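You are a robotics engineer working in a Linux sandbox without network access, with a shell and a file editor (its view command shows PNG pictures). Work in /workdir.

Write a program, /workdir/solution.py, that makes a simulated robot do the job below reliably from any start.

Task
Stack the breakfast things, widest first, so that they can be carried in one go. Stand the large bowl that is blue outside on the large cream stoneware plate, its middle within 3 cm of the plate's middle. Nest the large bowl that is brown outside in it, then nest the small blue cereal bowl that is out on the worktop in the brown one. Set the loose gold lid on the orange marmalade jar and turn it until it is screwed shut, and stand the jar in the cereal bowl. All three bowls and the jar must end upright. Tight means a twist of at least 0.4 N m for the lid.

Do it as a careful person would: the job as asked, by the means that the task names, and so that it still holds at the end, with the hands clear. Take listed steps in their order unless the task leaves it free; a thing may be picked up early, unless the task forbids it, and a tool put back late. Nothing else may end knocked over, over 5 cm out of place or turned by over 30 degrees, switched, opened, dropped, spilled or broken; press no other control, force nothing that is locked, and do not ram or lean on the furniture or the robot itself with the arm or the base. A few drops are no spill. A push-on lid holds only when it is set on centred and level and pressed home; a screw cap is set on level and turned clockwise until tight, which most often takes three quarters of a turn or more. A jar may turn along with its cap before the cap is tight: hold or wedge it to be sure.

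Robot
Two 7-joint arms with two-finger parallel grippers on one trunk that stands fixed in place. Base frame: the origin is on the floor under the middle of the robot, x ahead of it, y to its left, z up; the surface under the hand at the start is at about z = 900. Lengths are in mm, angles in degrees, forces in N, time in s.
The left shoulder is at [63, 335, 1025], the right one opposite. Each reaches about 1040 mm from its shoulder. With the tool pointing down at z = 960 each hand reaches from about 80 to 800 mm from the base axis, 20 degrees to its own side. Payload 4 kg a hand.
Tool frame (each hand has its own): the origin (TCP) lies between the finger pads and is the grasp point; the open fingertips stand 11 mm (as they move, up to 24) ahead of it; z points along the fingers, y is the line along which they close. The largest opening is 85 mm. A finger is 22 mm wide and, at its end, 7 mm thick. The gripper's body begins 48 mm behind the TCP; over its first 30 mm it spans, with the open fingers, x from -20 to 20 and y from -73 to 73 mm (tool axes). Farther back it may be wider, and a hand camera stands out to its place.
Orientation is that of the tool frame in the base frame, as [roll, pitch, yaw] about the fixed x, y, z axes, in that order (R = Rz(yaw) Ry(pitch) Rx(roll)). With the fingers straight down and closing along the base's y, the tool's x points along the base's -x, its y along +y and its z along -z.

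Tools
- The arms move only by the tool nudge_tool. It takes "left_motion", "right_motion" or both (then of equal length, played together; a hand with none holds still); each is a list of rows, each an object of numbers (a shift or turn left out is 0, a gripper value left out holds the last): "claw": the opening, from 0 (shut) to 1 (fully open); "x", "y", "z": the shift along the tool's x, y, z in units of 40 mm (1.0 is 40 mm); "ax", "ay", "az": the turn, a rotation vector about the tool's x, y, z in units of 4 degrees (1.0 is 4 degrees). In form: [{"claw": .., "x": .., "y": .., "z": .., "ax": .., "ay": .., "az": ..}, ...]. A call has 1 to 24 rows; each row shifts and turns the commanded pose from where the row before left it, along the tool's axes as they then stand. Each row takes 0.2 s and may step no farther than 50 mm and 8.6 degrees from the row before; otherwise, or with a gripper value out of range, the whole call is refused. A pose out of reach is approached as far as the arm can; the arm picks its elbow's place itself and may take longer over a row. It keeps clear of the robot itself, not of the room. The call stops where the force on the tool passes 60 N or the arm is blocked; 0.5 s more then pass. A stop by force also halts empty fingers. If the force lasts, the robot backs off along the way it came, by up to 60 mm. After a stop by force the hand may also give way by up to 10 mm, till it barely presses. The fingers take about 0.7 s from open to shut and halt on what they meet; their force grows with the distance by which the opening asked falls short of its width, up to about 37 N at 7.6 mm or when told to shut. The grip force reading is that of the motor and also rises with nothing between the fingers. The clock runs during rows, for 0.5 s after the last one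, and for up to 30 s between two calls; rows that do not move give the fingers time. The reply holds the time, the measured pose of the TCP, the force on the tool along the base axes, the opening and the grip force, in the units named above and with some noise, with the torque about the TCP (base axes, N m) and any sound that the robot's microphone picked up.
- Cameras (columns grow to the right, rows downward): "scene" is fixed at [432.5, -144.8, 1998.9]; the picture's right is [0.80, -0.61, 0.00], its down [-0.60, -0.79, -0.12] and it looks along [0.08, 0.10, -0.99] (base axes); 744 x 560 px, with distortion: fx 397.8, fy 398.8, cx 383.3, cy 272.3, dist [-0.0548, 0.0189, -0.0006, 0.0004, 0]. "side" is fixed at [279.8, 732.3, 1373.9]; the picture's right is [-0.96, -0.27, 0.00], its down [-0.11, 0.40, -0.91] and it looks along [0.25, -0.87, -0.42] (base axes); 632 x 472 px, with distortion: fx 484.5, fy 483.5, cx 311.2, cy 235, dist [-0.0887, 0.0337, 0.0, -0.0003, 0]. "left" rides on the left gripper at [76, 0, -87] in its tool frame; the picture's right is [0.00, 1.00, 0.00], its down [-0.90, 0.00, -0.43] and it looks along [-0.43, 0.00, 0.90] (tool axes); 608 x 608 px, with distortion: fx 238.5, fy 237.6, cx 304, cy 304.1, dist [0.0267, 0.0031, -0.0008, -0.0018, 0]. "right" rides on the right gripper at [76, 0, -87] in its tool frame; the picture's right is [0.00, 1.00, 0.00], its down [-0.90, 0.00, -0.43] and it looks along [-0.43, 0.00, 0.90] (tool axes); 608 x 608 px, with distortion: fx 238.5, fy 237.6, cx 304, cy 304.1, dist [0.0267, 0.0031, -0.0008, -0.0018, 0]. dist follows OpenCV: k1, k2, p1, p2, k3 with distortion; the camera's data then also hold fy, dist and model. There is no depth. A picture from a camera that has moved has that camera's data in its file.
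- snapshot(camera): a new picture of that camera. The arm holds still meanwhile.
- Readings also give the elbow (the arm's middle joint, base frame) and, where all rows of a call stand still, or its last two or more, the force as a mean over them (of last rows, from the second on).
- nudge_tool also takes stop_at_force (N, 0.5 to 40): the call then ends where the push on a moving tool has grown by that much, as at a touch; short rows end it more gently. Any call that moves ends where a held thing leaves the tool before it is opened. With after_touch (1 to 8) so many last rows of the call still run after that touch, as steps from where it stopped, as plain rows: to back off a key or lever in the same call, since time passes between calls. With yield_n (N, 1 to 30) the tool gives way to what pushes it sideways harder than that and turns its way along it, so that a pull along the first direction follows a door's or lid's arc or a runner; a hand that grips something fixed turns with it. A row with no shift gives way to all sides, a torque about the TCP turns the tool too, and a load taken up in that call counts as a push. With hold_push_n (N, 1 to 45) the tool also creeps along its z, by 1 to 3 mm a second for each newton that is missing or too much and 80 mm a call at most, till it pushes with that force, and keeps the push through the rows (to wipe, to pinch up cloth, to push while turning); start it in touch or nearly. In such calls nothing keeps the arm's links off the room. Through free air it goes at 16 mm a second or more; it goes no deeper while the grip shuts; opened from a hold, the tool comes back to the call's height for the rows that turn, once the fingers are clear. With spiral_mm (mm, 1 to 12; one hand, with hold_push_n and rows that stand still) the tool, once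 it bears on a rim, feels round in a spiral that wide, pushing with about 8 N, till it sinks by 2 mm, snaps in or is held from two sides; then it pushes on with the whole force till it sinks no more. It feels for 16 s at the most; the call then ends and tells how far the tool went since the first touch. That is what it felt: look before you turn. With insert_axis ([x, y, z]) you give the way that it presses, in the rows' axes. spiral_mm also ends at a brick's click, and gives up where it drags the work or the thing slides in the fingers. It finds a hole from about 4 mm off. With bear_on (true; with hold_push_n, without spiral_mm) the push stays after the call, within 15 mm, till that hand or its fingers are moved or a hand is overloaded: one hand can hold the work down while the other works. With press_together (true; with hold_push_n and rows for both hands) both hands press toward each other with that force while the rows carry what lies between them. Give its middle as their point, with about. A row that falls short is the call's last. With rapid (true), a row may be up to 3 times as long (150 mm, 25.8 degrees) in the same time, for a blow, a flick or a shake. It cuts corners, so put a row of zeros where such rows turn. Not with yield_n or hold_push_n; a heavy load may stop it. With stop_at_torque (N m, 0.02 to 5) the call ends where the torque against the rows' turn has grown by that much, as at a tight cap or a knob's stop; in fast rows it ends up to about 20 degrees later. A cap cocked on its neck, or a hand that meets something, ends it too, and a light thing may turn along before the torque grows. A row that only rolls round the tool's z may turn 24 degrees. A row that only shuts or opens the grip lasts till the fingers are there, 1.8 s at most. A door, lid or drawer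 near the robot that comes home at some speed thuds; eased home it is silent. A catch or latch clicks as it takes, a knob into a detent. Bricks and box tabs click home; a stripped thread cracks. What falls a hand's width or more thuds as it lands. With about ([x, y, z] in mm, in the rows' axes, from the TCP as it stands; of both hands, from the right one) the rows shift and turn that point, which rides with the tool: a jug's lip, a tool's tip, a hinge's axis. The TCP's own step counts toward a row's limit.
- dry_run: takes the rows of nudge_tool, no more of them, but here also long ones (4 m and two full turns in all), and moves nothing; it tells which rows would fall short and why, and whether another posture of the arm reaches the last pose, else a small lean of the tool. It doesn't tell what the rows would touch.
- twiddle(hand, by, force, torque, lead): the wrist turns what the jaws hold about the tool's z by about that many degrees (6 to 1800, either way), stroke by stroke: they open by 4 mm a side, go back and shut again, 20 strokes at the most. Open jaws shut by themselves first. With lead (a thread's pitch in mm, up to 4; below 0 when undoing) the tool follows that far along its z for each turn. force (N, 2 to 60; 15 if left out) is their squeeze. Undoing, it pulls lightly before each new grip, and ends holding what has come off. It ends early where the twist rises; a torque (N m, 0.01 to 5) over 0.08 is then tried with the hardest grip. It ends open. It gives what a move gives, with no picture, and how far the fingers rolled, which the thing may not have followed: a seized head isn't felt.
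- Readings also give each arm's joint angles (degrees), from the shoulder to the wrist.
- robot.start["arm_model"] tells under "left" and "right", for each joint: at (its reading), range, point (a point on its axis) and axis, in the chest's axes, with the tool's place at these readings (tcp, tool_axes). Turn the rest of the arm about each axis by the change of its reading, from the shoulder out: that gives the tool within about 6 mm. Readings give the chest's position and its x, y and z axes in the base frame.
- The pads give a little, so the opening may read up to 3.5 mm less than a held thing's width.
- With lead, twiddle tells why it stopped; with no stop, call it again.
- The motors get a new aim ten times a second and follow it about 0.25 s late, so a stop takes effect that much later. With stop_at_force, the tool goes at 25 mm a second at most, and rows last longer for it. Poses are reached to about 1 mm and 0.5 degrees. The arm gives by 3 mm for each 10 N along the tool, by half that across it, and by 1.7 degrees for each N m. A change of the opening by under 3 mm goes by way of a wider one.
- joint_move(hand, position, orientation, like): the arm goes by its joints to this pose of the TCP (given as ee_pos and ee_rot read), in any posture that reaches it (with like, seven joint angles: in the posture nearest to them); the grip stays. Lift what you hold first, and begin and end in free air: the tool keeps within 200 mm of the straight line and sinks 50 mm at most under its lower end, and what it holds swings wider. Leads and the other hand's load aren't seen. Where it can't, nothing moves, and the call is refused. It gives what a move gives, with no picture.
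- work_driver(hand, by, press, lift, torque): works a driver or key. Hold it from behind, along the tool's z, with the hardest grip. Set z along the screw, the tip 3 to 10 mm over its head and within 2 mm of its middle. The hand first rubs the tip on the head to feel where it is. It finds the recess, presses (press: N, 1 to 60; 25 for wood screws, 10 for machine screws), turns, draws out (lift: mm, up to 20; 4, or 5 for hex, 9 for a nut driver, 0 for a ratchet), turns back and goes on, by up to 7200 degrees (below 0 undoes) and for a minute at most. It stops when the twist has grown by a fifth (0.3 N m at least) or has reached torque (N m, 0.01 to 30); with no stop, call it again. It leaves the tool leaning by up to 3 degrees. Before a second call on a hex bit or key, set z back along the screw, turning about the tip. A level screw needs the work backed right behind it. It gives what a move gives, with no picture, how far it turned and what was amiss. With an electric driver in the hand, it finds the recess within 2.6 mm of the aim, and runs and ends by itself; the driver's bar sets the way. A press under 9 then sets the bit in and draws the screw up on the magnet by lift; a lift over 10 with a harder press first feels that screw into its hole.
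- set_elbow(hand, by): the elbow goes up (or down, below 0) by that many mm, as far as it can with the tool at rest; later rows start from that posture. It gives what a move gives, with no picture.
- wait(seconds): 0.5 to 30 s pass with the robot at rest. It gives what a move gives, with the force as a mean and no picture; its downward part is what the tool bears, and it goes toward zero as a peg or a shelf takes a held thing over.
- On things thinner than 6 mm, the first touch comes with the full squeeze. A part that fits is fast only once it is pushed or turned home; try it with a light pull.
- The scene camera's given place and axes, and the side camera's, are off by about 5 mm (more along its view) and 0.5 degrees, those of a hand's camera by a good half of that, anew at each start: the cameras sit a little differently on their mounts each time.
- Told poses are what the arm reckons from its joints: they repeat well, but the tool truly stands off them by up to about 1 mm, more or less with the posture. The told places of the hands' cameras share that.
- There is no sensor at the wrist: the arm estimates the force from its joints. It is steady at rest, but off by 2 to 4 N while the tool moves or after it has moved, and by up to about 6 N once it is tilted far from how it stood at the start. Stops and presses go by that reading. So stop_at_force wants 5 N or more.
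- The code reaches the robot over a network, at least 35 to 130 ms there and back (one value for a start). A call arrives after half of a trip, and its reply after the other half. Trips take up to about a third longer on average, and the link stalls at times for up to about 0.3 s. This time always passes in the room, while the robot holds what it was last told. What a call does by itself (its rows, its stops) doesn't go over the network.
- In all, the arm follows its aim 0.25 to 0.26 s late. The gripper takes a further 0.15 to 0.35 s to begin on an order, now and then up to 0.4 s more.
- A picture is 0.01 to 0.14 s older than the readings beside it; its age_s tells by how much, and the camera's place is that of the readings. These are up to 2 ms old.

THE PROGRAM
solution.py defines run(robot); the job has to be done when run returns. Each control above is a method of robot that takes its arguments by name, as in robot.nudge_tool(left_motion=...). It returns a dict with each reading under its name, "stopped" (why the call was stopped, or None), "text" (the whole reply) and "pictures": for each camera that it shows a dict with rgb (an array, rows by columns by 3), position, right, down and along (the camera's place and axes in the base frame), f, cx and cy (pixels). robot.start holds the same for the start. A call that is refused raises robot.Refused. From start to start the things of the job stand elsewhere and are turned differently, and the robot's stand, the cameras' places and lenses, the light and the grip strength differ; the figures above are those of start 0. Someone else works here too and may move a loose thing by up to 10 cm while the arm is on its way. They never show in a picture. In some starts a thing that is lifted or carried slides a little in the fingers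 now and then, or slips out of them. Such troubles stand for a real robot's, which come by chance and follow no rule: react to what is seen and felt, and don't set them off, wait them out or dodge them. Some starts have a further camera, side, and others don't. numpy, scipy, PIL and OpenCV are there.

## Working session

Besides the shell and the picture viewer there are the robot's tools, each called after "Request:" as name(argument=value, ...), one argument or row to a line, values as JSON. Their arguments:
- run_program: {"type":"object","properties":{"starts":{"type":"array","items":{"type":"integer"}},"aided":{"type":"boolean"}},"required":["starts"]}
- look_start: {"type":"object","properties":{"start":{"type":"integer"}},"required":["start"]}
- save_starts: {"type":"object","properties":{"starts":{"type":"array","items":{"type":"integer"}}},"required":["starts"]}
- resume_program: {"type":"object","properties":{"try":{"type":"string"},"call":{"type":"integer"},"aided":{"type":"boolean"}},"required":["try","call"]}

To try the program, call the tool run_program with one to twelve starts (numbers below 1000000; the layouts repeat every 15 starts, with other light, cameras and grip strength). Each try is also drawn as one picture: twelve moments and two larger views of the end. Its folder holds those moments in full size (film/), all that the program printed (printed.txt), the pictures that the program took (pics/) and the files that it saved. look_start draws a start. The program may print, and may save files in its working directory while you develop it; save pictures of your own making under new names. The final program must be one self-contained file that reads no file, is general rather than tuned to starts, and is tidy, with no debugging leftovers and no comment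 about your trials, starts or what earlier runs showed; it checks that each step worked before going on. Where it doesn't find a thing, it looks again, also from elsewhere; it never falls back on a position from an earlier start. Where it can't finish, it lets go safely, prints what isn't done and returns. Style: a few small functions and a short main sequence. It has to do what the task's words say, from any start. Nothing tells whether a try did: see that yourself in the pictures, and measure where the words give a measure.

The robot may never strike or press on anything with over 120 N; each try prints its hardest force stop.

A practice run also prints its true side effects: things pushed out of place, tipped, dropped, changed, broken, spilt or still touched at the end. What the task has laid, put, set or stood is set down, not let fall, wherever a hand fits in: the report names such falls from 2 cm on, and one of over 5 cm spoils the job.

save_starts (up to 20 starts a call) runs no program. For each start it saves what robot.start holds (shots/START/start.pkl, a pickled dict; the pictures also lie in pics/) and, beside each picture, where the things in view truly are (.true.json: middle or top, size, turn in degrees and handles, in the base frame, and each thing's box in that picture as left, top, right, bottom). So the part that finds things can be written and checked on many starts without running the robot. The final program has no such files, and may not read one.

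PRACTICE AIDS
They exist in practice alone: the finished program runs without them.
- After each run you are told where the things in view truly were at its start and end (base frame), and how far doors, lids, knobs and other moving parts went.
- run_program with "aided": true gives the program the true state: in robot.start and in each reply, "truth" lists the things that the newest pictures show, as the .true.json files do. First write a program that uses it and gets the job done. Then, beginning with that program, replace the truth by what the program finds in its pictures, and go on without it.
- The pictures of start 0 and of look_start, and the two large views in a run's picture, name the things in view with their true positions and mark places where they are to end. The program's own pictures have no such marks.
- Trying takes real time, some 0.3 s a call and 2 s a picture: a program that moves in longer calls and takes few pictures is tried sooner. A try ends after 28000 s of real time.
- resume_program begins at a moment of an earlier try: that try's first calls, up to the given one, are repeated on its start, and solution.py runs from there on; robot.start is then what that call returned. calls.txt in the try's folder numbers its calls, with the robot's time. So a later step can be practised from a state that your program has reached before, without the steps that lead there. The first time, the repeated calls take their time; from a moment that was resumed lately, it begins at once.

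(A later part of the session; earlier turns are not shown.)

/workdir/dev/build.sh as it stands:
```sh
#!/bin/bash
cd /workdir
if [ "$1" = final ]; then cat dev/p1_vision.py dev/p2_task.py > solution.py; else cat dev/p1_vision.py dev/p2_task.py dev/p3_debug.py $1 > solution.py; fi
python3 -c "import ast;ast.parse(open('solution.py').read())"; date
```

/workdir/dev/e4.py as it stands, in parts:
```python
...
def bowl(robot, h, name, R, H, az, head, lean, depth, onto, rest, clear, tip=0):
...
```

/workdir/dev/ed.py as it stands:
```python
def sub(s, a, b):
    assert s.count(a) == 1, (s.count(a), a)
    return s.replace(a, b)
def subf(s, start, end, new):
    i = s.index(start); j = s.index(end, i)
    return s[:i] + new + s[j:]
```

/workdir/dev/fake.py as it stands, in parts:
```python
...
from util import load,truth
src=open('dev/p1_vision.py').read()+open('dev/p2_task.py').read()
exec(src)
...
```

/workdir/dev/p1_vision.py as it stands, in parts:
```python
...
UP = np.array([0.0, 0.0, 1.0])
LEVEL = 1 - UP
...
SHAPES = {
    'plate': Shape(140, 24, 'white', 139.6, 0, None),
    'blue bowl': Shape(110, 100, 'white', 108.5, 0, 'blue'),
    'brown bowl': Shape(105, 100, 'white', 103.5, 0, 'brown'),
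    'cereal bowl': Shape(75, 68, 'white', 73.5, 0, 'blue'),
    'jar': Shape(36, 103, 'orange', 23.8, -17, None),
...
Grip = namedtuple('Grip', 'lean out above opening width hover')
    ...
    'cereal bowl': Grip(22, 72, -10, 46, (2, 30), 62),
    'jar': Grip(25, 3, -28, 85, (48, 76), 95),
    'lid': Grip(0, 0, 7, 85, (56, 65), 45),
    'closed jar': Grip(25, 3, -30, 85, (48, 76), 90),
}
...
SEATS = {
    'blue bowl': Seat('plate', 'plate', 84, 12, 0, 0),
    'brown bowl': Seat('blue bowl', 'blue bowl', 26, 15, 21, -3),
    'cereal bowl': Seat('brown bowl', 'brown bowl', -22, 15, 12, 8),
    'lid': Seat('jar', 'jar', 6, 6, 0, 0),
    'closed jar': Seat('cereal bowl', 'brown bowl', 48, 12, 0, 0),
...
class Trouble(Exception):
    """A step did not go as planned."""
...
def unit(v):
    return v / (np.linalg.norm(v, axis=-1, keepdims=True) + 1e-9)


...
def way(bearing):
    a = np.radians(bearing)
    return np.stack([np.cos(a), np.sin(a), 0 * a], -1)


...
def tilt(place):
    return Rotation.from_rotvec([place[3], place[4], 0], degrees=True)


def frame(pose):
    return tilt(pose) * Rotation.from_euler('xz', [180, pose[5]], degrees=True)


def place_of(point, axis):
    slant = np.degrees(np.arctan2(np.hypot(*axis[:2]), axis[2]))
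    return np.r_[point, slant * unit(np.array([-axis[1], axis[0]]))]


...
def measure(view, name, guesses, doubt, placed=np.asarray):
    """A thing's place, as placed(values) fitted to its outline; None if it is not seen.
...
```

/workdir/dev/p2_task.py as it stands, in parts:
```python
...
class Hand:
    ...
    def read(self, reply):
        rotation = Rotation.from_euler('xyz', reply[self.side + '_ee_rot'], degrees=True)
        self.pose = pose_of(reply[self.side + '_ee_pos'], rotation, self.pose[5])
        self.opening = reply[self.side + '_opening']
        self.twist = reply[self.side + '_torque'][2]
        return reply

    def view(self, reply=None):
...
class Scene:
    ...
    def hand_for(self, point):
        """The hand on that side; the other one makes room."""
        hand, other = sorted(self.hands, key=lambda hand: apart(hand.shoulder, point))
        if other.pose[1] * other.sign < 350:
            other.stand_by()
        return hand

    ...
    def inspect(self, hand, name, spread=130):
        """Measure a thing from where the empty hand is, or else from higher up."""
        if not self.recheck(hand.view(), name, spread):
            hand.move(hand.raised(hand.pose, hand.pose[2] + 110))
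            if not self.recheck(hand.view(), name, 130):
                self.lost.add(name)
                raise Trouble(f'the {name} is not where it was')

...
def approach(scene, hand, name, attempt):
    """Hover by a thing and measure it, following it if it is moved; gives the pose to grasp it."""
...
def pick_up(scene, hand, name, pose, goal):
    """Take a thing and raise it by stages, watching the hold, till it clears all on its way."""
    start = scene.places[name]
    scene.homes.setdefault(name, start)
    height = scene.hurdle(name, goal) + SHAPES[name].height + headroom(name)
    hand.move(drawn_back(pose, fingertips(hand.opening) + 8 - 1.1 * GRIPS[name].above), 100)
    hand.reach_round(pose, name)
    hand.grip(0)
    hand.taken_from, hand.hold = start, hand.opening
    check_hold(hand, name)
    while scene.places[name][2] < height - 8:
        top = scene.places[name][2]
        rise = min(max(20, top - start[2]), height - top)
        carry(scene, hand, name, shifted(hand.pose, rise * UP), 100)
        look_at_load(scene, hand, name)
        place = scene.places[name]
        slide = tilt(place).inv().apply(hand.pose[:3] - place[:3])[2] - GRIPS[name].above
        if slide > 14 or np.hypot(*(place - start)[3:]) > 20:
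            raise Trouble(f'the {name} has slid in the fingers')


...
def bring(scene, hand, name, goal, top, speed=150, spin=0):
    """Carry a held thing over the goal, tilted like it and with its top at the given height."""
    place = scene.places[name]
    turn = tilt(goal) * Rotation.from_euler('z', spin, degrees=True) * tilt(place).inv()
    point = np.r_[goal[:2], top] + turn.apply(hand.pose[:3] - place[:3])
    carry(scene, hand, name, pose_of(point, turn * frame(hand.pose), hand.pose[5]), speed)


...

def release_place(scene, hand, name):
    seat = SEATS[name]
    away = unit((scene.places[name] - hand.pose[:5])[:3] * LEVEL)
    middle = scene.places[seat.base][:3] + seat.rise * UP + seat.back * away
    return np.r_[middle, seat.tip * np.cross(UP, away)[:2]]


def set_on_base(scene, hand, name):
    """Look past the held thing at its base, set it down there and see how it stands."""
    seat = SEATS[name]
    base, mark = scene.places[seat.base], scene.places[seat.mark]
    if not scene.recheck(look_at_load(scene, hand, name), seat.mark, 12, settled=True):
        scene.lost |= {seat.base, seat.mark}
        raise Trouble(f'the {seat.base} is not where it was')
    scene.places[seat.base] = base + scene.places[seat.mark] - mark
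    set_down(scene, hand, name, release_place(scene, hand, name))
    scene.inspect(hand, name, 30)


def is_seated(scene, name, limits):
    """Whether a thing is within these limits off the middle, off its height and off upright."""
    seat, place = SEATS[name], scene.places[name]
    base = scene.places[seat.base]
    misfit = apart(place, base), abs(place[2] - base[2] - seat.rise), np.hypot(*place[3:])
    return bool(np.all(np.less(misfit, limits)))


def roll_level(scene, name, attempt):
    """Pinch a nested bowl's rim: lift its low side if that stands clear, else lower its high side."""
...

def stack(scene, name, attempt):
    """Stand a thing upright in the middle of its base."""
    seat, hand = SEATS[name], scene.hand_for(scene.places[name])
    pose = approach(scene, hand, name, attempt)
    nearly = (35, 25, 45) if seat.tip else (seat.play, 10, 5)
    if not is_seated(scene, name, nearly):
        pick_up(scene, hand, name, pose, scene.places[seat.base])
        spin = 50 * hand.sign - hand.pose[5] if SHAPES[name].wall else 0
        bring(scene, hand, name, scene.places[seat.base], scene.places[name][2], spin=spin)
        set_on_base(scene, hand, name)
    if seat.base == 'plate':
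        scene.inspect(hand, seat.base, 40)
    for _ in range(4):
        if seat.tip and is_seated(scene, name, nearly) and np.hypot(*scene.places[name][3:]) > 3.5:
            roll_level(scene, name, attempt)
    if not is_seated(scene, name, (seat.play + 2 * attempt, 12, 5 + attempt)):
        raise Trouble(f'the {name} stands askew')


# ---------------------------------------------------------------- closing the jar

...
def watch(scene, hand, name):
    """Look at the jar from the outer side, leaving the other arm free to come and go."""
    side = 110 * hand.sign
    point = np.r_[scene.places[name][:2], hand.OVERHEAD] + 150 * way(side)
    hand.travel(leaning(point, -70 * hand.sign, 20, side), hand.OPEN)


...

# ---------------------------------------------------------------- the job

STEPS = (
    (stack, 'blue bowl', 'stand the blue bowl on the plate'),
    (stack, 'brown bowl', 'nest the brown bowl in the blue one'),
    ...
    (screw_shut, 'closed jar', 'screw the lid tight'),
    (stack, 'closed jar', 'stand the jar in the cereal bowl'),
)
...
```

Request:
resume_program(
  try="018_start7",
  call=235,
  aided=true,
)

```text
start 7: the program ran to its end; ended at 394 s after 27 calls; force stops 0; side effects: none; picture: runs/020_start7/film.png
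truly, at the start (base frame, mm): serving bowl middle [420.0, 220.0, 950.0], turned -90.0 degrees; large stoneware plate middle [440.0, -50.0, 912.0], turned -90.0 degrees; serving bowl middle [375.0, -347.0, 950.0], turned -174.0 degrees; serving bowl top [420.0, 220.0, 908.0], turned -90.0 degrees; cereal bowl middle [788.0, 169.0, 934.0], turned 80.0 degrees; serving bowl brown top [375.0, -347.0, 908.0], turned -174.0 degrees; orange marmalade jar middle [630.0, 40.0, 951.0], turned -90.0 degrees; dirty bowl top [788.0, 169.0, 908.0], turned 80.0 degrees; mug middle [400.0, 432.0, 947.0], turned -90.0 degrees; lid middle [630.0, 180.0, 907.0], turned -90.0 degrees
truly, at the end (base frame, mm): serving bowl middle [433.0, -42.0, 958.0], turned -135.0 degrees; large stoneware plate middle [440.0, -50.0, 912.0], turned -90.0 degrees; serving bowl middle [432.0, -42.0, 987.0], turned -165.0 degrees; serving bowl top [433.0, -42.0, 916.0], turned -135.0 degrees; cereal bowl middle [434.0, -43.0, 979.0], turned 69.0 degrees; serving bowl brown top [431.0, -42.0, 945.0], turned -165.0 degrees; orange marmalade jar middle [438.0, -43.0, 1006.0], turned -95.0 degrees; dirty bowl top [434.0, -43.0, 953.0], turned 69.0 degrees; lid middle [435.0, -41.0, 1054.0], turned 5.0 degrees; notepad middle [597.0, -420.0, 904.0], turned -90.0 degrees; mug middle [625.0, -590.0, 947.0], turned -120.0 degrees
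truly, parts that move: washing-up liquid flip lid turns from 0 (shut) to 150 (open) degrees: -0 at the start, -0 to -0 on the way, -0 at the end; spray bottle trigger turns from 0 (shut) to 20 (open) degrees: -0 at the start, -0 to -0 on the way, -0 at the end
70 95 25 angle 11 [ 433.2  -41.  1062.3   -0.1   -0.8] TRUE [ 434  -41 1055] top 1062.0 tilt 8 yaw 5.0
90 70 35 angle 23 [ 431.3  -40.2 1061.1   -6.1   -8. ] TRUE [ 434  -41 1055] top 1062.0 tilt 8 yaw 5.0
100 50 45 angle 34 [ 432.2  -40.4 1060.6   -2.3   -8.1] TRUE [ 434  -41 1055] top 1062.0 tilt 8 yaw 5.0
110 40 55 angle 43 [ 432.8  -40.9 1059.4   -2.6   -8.9] TRUE [ 434  -41 1055] top 1062.0 tilt 8 yaw 5.0
gripped 70.3 TRUE [ 433  -41 1055] top 1062.0 tilt 5 yaw 5.0 TRUE [ 437  -42 1007] top 1058.5 tilt 5 yaw -95.0
lifted 70.3 TRUE [ 432  -40 1057] top 1064.0 tilt 5 yaw 5.0 TRUE [ 436  -42 1009] top 1060.5 tilt 5 yaw -95.0
70 95 25 angle 11 [ 432.8  -40.2 1061.9   -7.    -3.6] TRUE [ 435  -41 1054] top 1061.0 tilt 4 yaw 5.0
90 70 35 angle 24 [ 432.9  -40.7 1060.1   -3.2   -6.2] TRUE [ 435  -41 1054] top 1061.0 tilt 4 yaw 5.0
100 50 45 angle 34 [ 433.5  -40.9 1059.3   -1.4   -4.2] TRUE [ 435  -41 1054] top 1061.0 tilt 4 yaw 5.0
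110 40 55 angle 43 [ 434.4  -41.4 1058.5   -1.5   -4.5] TRUE [ 435  -41 1054] top 1061.0 tilt 4 yaw 5.0
```

```bash
cd /workdir && python3 - <<'E'
import sys; sys.path.insert(0,'dev')
from ed import *
p = open('dev/p1_vision.py').read()
p = sub(p, "'jar': Grip(25, 3, -28, 85, (48, 76), 95)", "'jar': Grip(25, 3, -31, 85, (48, 76), 98)")
p = sub(p, "'closed jar': Grip(25, 3, -30, 85, (48, 76), 90)", "'closed jar': Grip(25, 3, -34, 85, (48, 76), 94)")
open('dev/p1_vision.py', 'w').write(p)
s = open('dev/p2_task.py').read()
s = subf(s, 'def release_place', 'def set_on_base', '''def release_place(scene, hand, name):
    """Where to let a thing go so that its foot ends on the axis of its base."""
    seat, height = SEATS[name], SHAPES[name].height
    base = scene.places[seat.base]
    foot = base[:3] + tilt(base).apply((seat.rise - height) * UP)
    away = unit((scene.places[name][:3] - hand.pose[:3]) * LEVEL)
    return np.r_[foot + height * UP + seat.back * away, seat.tip * np.cross(UP, away)[:2]]


''')
s = sub(s, '''def is_seated(''', '''def move_onto_base(scene, hand, name, pose):
    base = scene.places[SEATS[name].base]
    pick_up(scene, hand, name, pose, base)
    spin = 50 * hand.sign - hand.pose[5] if SHAPES[name].wall else 0
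    bring(scene, hand, name, base * [1, 1, 1, 0, 0], scene.places[name][2], spin=spin)
    set_on_base(scene, hand, name)


def is_seated(''')
s = subf(s, 'def stack(', '# ---------------------------------------------------------------- closing', '''def stack_bowl(scene, name, attempt):
    """Stand a bowl upright in the middle of its base."""
    seat, hand = SEATS[name], scene.hand_for(scene.places[name])
    pose = approach(scene, hand, name, attempt)
    well = seat.play + 2 * attempt, 12, 5 + attempt
    nearly = (35, 25, 45) if seat.tip else well
    if not is_seated(scene, name, nearly):
        move_onto_base(scene, hand, name, pose)
    if seat.base == 'plate':
        scene.inspect(hand, seat.base, 40)
    for limit in (3, 3.5, 4, 4.5):
        if seat.tip and is_seated(scene, name, nearly) and slant(scene.places[name]) > limit:
            roll_level(scene, name, attempt)
    if not is_seated(scene, name, well):
        raise Trouble(f'the {name} stands askew')


''')
s = sub(s, '''# ---------------------------------------------------------------- the job
''', '''def stand_jar(scene, name, attempt):
    """Stand the jar in its bowl. It can swing in the fingers, so if it leans, stand it anew."""
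    hand = scene.hand_for(scene.places[name])
    for _ in range(3):
        move_onto_base(scene, hand, name, approach(scene, hand, name, attempt))
        watch(scene, hand, name)
        place = measure(hand.view(), name, [scene.places[name]], [10, 10, 3, 10, 10])
        if place is not None:
            scene.places[name] = place
            if is_seated(scene, name, (SEATS[name].play, 10, 4.5 + attempt)):
                return
    raise Trouble('the jar stands askew')


# ---------------------------------------------------------------- the job
''')
s = s.replace("(stack, 'closed jar'", "(stand_jar, 'closed jar'").replace("(stack, '", "(stack_bowl, '")
s = sub(s, "hand.OVERHEAD] + 150 * way(side)", "hand.OVERHEAD] + 165 * way(side)")
s = sub(s, "np.hypot(*(place - start)[3:]) > 20", "slant(place - start) > 20")
s = sub(s, "seat.rise), np.hypot(*place[3:])", "seat.rise), slant(place)")
s = sub(s, "closing the jar", "the jar")
open('dev/p2_task.py', 'w').write(s)
p = open('dev/p1_vision.py').read()
p = sub(p, '''def frame(pose):''', '''def slant(place):
    return float(np.hypot(place[3], place[4]))


def frame(pose):''')
p = sub(p, '''    slant = np.degrees(np.arctan2(np.hypot(*axis[:2]), axis[2]))
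    return np.r_[point, slant * unit''', '''    angle = np.degrees(np.arctan2(np.hypot(*axis[:2]), axis[2]))
    return np.r_[point, angle * unit''')
open('dev/p1_vision.py', 'w').write(p)
E
python3 dev/fake.py 2 3 11 12 2>&1 | cut -c1-150 | tail; dev/build.sh
```

```text
All done.
2 time 333 calls 169 pics 49
All done.
3 time 351 calls 176 pics 50
All done.
11 time 346 calls 174 pics 49
All done.
12 time 351 calls 176 pics 50
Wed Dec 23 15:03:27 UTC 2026
```

```bash
cd /workdir && wc solution.py dev/p1_vision.py dev/p2_task.py && cat dev/p1_vision.py
```

```text
 1016  5720 45706 solution.py
  325  1978 14126 dev/p1_vision.py
  633  3357 28508 dev/p2_task.py
 1974 11055 88340 total
"""Stack plate, three bowls and the closed marmalade jar.

Lengths are in mm and angles in degrees, in the base frame.
A thing's place is [x, y, z, tilt x, tilt y]: the middle of its top circle and its tilt as a
rotation vector. A hand's pose is [x, y, z, lean x, lean y, heading]: the TCP, the lean from
straight down as a rotation vector, and the bearing of the side that carries the camera.
"""
from collections import namedtuple
from contextlib import suppress

import cv2
import numpy as np
from scipy.optimize import least_squares
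from scipy.spatial.transform import Rotation

WORKTOP = 900.0
UP = np.array([0.0, 0.0, 1.0])
LEVEL = 1 - UP

# edge: radius of the outline that shows in the cue; depth: how far that outline reaches down
# (below 0: it is a bore); wall: the colour outside.
Shape = namedtuple('Shape', 'radius height cue edge depth wall')
SHAPES = {
    'plate': Shape(140, 24, 'white', 139.6, 0, None),
    'blue bowl': Shape(110, 100, 'white', 108.5, 0, 'blue'),
    'brown bowl': Shape(105, 100, 'white', 103.5, 0, 'brown'),
    'cereal bowl': Shape(75, 68, 'white', 73.5, 0, 'blue'),
    'jar': Shape(36, 103, 'orange', 23.8, -17, None),
    'lid': Shape(31, 14, 'gold', 29.4, 13, None),
    'closed jar': Shape(36, 107, 'gold', 29.4, 13, None),
}

# lean: of the wrist; out, above: the TCP from the middle of the thing's top; opening: before the
# grip; width: the openings that mean a hold; hover: how far back the hand stops to look.
Grip = namedtuple('Grip', 'lean out above opening width hover')
GRIPS = {
    'blue bowl': Grip(29, 96, -38, 46, (2, 36), 93),
    'brown bowl': Grip(29, 91, -38, 46, (2, 36), 93),
    'cereal bowl': Grip(22, 72, -10, 46, (2, 30), 62),
    'jar': Grip(25, 3, -31, 85, (48, 76), 98),
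    'lid': Grip(0, 0, 7, 85, (56, 65), 45),
    'closed jar': Grip(25, 3, -34, 85, (48, 76), 94),
}

# mark: what shows of the base past the held thing; rise: of the thing's top over that of its base;
# play: how far off the middle it may end. A nested bowl is let go tipped (tip) and shifted (back)
# away from the fingers, which have no room between the walls.
Seat = namedtuple('Seat', 'base mark rise play tip back')
SEATS = {
    'blue bowl': Seat('plate', 'plate', 84, 12, 0, 0),
    'brown bowl': Seat('blue bowl', 'blue bowl', 26, 15, 21, -3),
    'cereal bowl': Seat('brown bowl', 'brown bowl', -22, 15, 12, 8),
    'lid': Seat('jar', 'jar', 6, 6, 0, 0),
    'closed jar': Seat('cereal bowl', 'brown bowl', 48, 12, 0, 0),
}

HEADSPACE = 35  # from the jar's mouth down to the marmalade
CLOSE, WIDE = (12, 8, 4, 3), (24, 16, 10, 8, 6, 4, 3)  # pixels searched for edges, round by round


class Trouble(Exception):
    """A step did not go as planned."""


# ---------------------------------------------------------------- geometry

def unit(v):
    return v / (np.linalg.norm(v, axis=-1, keepdims=True) + 1e-9)


def ramp(v, zero, one):
    return np.clip((v - zero) / (one - zero), 0, 1)


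def way(bearing):
    a = np.radians(bearing)
    return np.stack([np.cos(a), np.sin(a), 0 * a], -1)


def bearing_of(v):
    return np.degrees(np.arctan2(v[1], v[0]))


def apart(a, b):
    return float(np.hypot(a[0] - b[0], a[1] - b[1]))


def tilt(place):
    return Rotation.from_rotvec([place[3], place[4], 0], degrees=True)


def slant(place):
    return float(np.hypot(place[3], place[4]))


def frame(pose):
    return tilt(pose) * Rotation.from_euler('xz', [180, pose[5]], degrees=True)


def place_of(point, axis):
    angle = np.degrees(np.arctan2(np.hypot(*axis[:2]), axis[2]))
    return np.r_[point, angle * unit(np.array([-axis[1], axis[0]]))]


def pose_of(point, rotation, near_heading):
    place = place_of(point, rotation.apply(-UP))
    heading = bearing_of((tilt(place).inv() * rotation).apply([1, 0, 0]))
    return np.r_[place, near_heading + (heading - near_heading + 180) % 360 - 180]


def moved(place, pivot, turn, shift):
    """The place after a turn about a pivot and a shift."""
    return place_of(pivot + shift + turn.apply(place[:3] - pivot), (turn * tilt(place)).apply(UP))


def leaning(point, heading, lean=0, toward=0):
    """The pose at a point with the wrist leaning toward a bearing."""
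    return np.r_[point, lean * way(toward + 90)[:2], heading]


def shifted(pose, by):
    return np.r_[pose[:3] + by, pose[3:]]


def drawn_back(pose, by):
    return shifted(pose, frame(pose).apply(-by * UP))


def fingertips(opening):
    """How far the fingertips stand ahead of the TCP: they swing on an arc."""
    return np.sqrt(57.5 ** 2 - (opening / 2 - 5.5) ** 2) - 33


# ---------------------------------------------------------------- pictures

def disc(radius):
    return cv2.getStructuringElement(cv2.MORPH_ELLIPSE, (2 * int(radius) + 1,) * 2)


class View:
    """One picture: its camera and its colour cues."""

    def __init__(self, picture):
        self.picture = picture
        self.eye = np.array(picture['position'], float)
        self.axes = np.array([picture['right'], picture['down'], picture['along']], float)
        light = np.log(cv2.GaussianBlur(picture['rgb'].astype(np.float32), (0, 0), 0.7) + 8)
        pale = light[light.min(2) >= np.percentile(light.min(2), 60)]
        light -= np.median(pale - pale[:, 1:2], 0)
        red, yellow = light[..., 0] - light[..., 1], light[..., 1] - light[..., 2]
        self.cues = {
            'white': light.min(2),
            'dark': -light.max(2),
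            'gold': ramp(yellow, 0.1, 0.55) * ramp(red - 0.35 * yellow, 0.22, 0.08),
            'orange': ramp(red, 0.2, 0.55) * ramp(yellow - 0.4 * red, 0, 0.25),
            'blue': ramp(-red - yellow, 0.3, 0.7),
            'brown': ramp(red, 0.1, 0.25) * ramp(yellow, 0.05, 0.2),
        }
        bright = ramp(light[..., 0] - np.percentile(light[..., 0], 70), -0.2, 0.1)
        self.cues['marmalade'] = ramp(self.cues['orange'], 0, 0.5) * bright

    def project(self, points):
        x, y, z = np.moveaxis((points - self.eye) @ self.axes.T, -1, 0)
        z = np.maximum(z, 0.3 * np.hypot(x, y) + 1e-6)
        x, y, p = x / z, y / z, self.picture
        k1, k2, p1, p2, k3 = p.get('dist', np.zeros(5))
        r = x * x + y * y
        gain = 1 + r * (k1 + r * (k2 + r * k3))
        u = x * gain + 2 * p1 * x * y + p2 * (r + 2 * x * x)
        v = y * gain + p1 * (r + 2 * y * y) + 2 * p2 * x * y
        return np.stack([p['f'] * u + p['cx'], p.get('fy', p['f']) * v + p['cy']], -1)

    def sample(self, cue, pixels):
        """The cue at a grid of pixels; NaN where nothing is seen."""
        return cv2.remap(self.cues[cue], pixels.astype(np.float32), None, cv2.INTER_LINEAR,
                         borderMode=cv2.BORDER_CONSTANT, borderValue=np.nan)

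    def hide(self, points):
        """Leave out what lies behind the hull of these points."""
        mask = np.zeros(self.cues['white'].shape, np.uint8)
        cv2.fillConvexPoly(mask, cv2.convexHull(self.project(points).astype(np.int32)), 1)
        mask = cv2.dilate(mask, np.ones((7, 7))) > 0
        for cue in self.cues.values():
            cue[mask] = np.nan

    def hide_thing(self, name, place):
        ring = (SHAPES[name].radius + 2) * way(np.arange(0, 360, 6))
        belly = 0.85 * ring - SHAPES[name].height / 2 * UP
        self.hide(place[:3] + tilt(place).apply(np.vstack([ring, belly])))

    def hide_gripper(self, pose, opening):
        y, z = opening / 2, fingertips(opening)
        parts = ((11, [(y, z), (y + 8, z), (y, z - 40), (y + 16, z - 25)]),
                 (12, [(y + 10, z - 40), (y + 31, z - 45), (74, -72), (40, -72)]),
                 (20, [(y + 2, z - 40), (y + 14, z - 40), (25, -78), (5, -78)]),
                 (32, [(0, -62), (38, -62), (38, -80), (0, -80)]))
        for side in (-1, 1):
            for half, profile in parts:
                corners = [(x, side * b, c) for x in (-half, half) for b, c in profile]
                self.hide(pose[:3] + frame(pose).apply(corners))


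def fit_outline(view, cue, outline, guess, doubt, reaches):
    """Fit outline(values) -> (points, tangents) to edges where the cue rises toward the inside.

    Gives the values, the share of the outline that is in view and the share of that on edges.
    """
    values = guess = np.array(guess, float)
    for reach in reaches:
        points, tangents = outline(values)
        pixels = view.project(points)
        inward = unit(view.project(points + tangents) - pixels)[:, ::-1] * [1, -1]
        steps = np.arange(-reach - 1, reach + 1.1, 0.5)
        profile = view.sample(cue, pixels[:, None] + steps[:, None] * inward[:, None])
        rise, steps = profile[:, 2:] - profile[:, :-2], steps[1:-1]
        seen = np.isfinite(rise[:, np.abs(steps) <= 3]).all(1)
        rise = np.maximum(np.nan_to_num(rise), 0)
        dip = profile - np.fmin.accumulate(profile[:, ::-1], 1)[:, ::-1]
        doubtful = 0.5 * (steps / reach) ** 2 + np.nan_to_num(dip[:, 2:]) / 0.4
        best = np.argmax(np.tanh(rise / 0.3) * np.exp(-doubtful), 1)
        weight = rise ** 2 * (np.abs(steps - steps[best, None]) <= 1)
        edges = pixels + (weight @ steps / (weight.sum(1) + 1e-12))[:, None] * inward
        found = seen & (weight.max(1) > 0.04 ** 2)

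        def misses(v):
            return ((view.project(outline(v)[0]) - edges) * inward).sum(1)[found]

        def residuals(v):
            miss = misses(v) * 3 / reach
            return np.r_[np.sign(miss) * np.sqrt(np.log1p(miss ** 2)), (v - guess) / doubt]

        values = least_squares(residuals, values, ftol=1e-4).x
    return values, seen.mean(), (np.abs(misses(values)) < 2).sum() / max(seen.sum(), 1)


def mount_error(view, pose, opening):
    """How far a hand's camera is off its told place, from the outline of the finger pads."""
    lines = [(np.array([7, opening / 2, 0]), np.array([-6, opening / 2, 0]), 8),
             (np.array([-11, opening / 2, -7]), np.array([-11, opening / 2, -34]), 14)]
    points = np.vstack([np.linspace(a, b, n) * [1, side, 1] + fingertips(opening) * UP
                        for side in (-1, 1) for a, b, n in lines])
    tangents = np.vstack([np.tile(side * unit(b - a), (n, 1))
                          for side in (-1, 1) for a, b, n in lines])
    tool = frame(pose)
    error, _, match = fit_outline(
        view, 'dark', lambda e: (pose[:3] + tool.apply(points - e), tool.apply(tangents)),
        np.zeros(3), 4, (14, 8, 4, 2))
    return error if match > 0.8 else None


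def measure(view, name, guesses, doubt, placed=np.asarray):
    """A thing's place, as placed(values) fitted to its outline; None if it is not seen.

    The further guesses are tried only where the first one does not fit well.
    """
    shape, outward = SHAPES[name], way(np.arange(0, 360, 3))
    along = way(np.arange(0, 360, 3) + 90)

    def outline(values):
        place = placed(values)
        axes = tilt(place).as_matrix().T
        points = place[:3] + shape.edge * outward @ axes
        facing = ((view.eye - points) * (outward @ axes)).sum(1)
        lower = (facing * shape.depth > 0)[:, None]
        return points - lower * abs(shape.depth) * axes[2], along @ axes

    fits = [fit_outline(view, shape.cue, outline, guesses[0], doubt, CLOSE)]
    if fits[0][1] < 0.27 or fits[0][2] < 0.8:
        fits += [fit_outline(view, shape.cue, outline, guess, doubt, reaches)
                 for guess in guesses[1:] for reaches in (CLOSE, WIDE)]
    values, seen, match = max(fits, key=lambda fit: fit[1] * (fit[2] - 0.6))
    return placed(values) if seen > 0.2 and match > 0.65 else None


def likeness(view, shape, grid, cell):
    """For each point of a level grid: how much of the outline round it is matched, and seen."""
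    cue = view.sample(shape.cue, view.project(grid))
    slope = np.gradient(cv2.GaussianBlur(cue, (5, 5), 1.1))[::-1]
    strength = np.sqrt(slope[0] ** 2 + slope[1] ** 2 + 0.04 ** 2)
    span = np.arange(-(shape.edge // cell) - 2, shape.edge // cell + 3) * cell
    x, y = np.meshgrid(span, span)
    ring = ramp(np.abs(np.hypot(x, y) - shape.edge), 1.5 * cell, 0)
    ring /= ring.sum()
    matched = sum(cv2.filter2D(np.nan_to_num(s / strength), -1, -ring * along / shape.edge)
                  for s, along in zip(slope, (x, y)))
    return matched, cv2.filter2D(np.isfinite(strength).astype(np.float32), -1, ring)


def filling(view, grid, cell):
    """Like likeness, for the jar: its glass hardly shows, so go by the patch of marmalade."""
    cue = view.sample('marmalade', view.project(grid - HEADSPACE * UP))
    seen = np.isfinite(cue).astype(np.float32)

    def mean(values, radius):
        patch = disc(radius / cell)
        return cv2.filter2D(np.nan_to_num(values), -1, patch / patch.sum())

    return 1.4 * (mean(cue, 30) - mean(cue, 66)), mean(seen, 30)


def wall_colour(view, shape, grid):
    """For each point of a level grid: whether a bowl's wall there has the colour, and is seen."""
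    toward = unit((view.eye - grid) * LEVEL)
    wall = grid + 0.93 * shape.radius * toward - 0.22 * shape.height * UP
    colour = view.sample(shape.wall, view.project(wall))
    seen = np.isfinite(colour) & ((unit(view.eye - wall) * toward).sum(-1) > 0.45)
    return np.where(seen, colour, 0), seen


def search(views, name, middle, spread, cell=3.0):
    """The likeliest place of an upright thing whose top is level with middle, and its score."""
    shape = SHAPES[name]
    x, y = np.meshgrid(*(np.arange(-s - shape.radius, s + shape.radius, cell) for s in spread))
    grid = middle[:3] + np.stack([x, y, 0 * x], -1)
    matched, seen = zip(*(filling(view, grid, cell) if name == 'jar'
                          else likeness(view, shape, grid, cell) for view in views))
    slack = np.ones((5, 5) if len(views) > 1 else (1, 1))
    score = sum(0.7 * cv2.dilate(m, slack) + 0.3 * m for m in matched) / (sum(seen) + 0.2)
    if shape.wall:
        coloured, seen = zip(*(wall_colour(view, shape, grid) for view in views))
        score *= 0.3 + 0.7 * (sum(coloured) + 0.12) / (sum(seen) + 0.2)
    score[(np.abs(x) > spread[0]) | (np.abs(y) > spread[1])] = 0
    best = np.unravel_index(np.argmax(score), score.shape)
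    return np.r_[grid[best], 0, 0], score[best]
```

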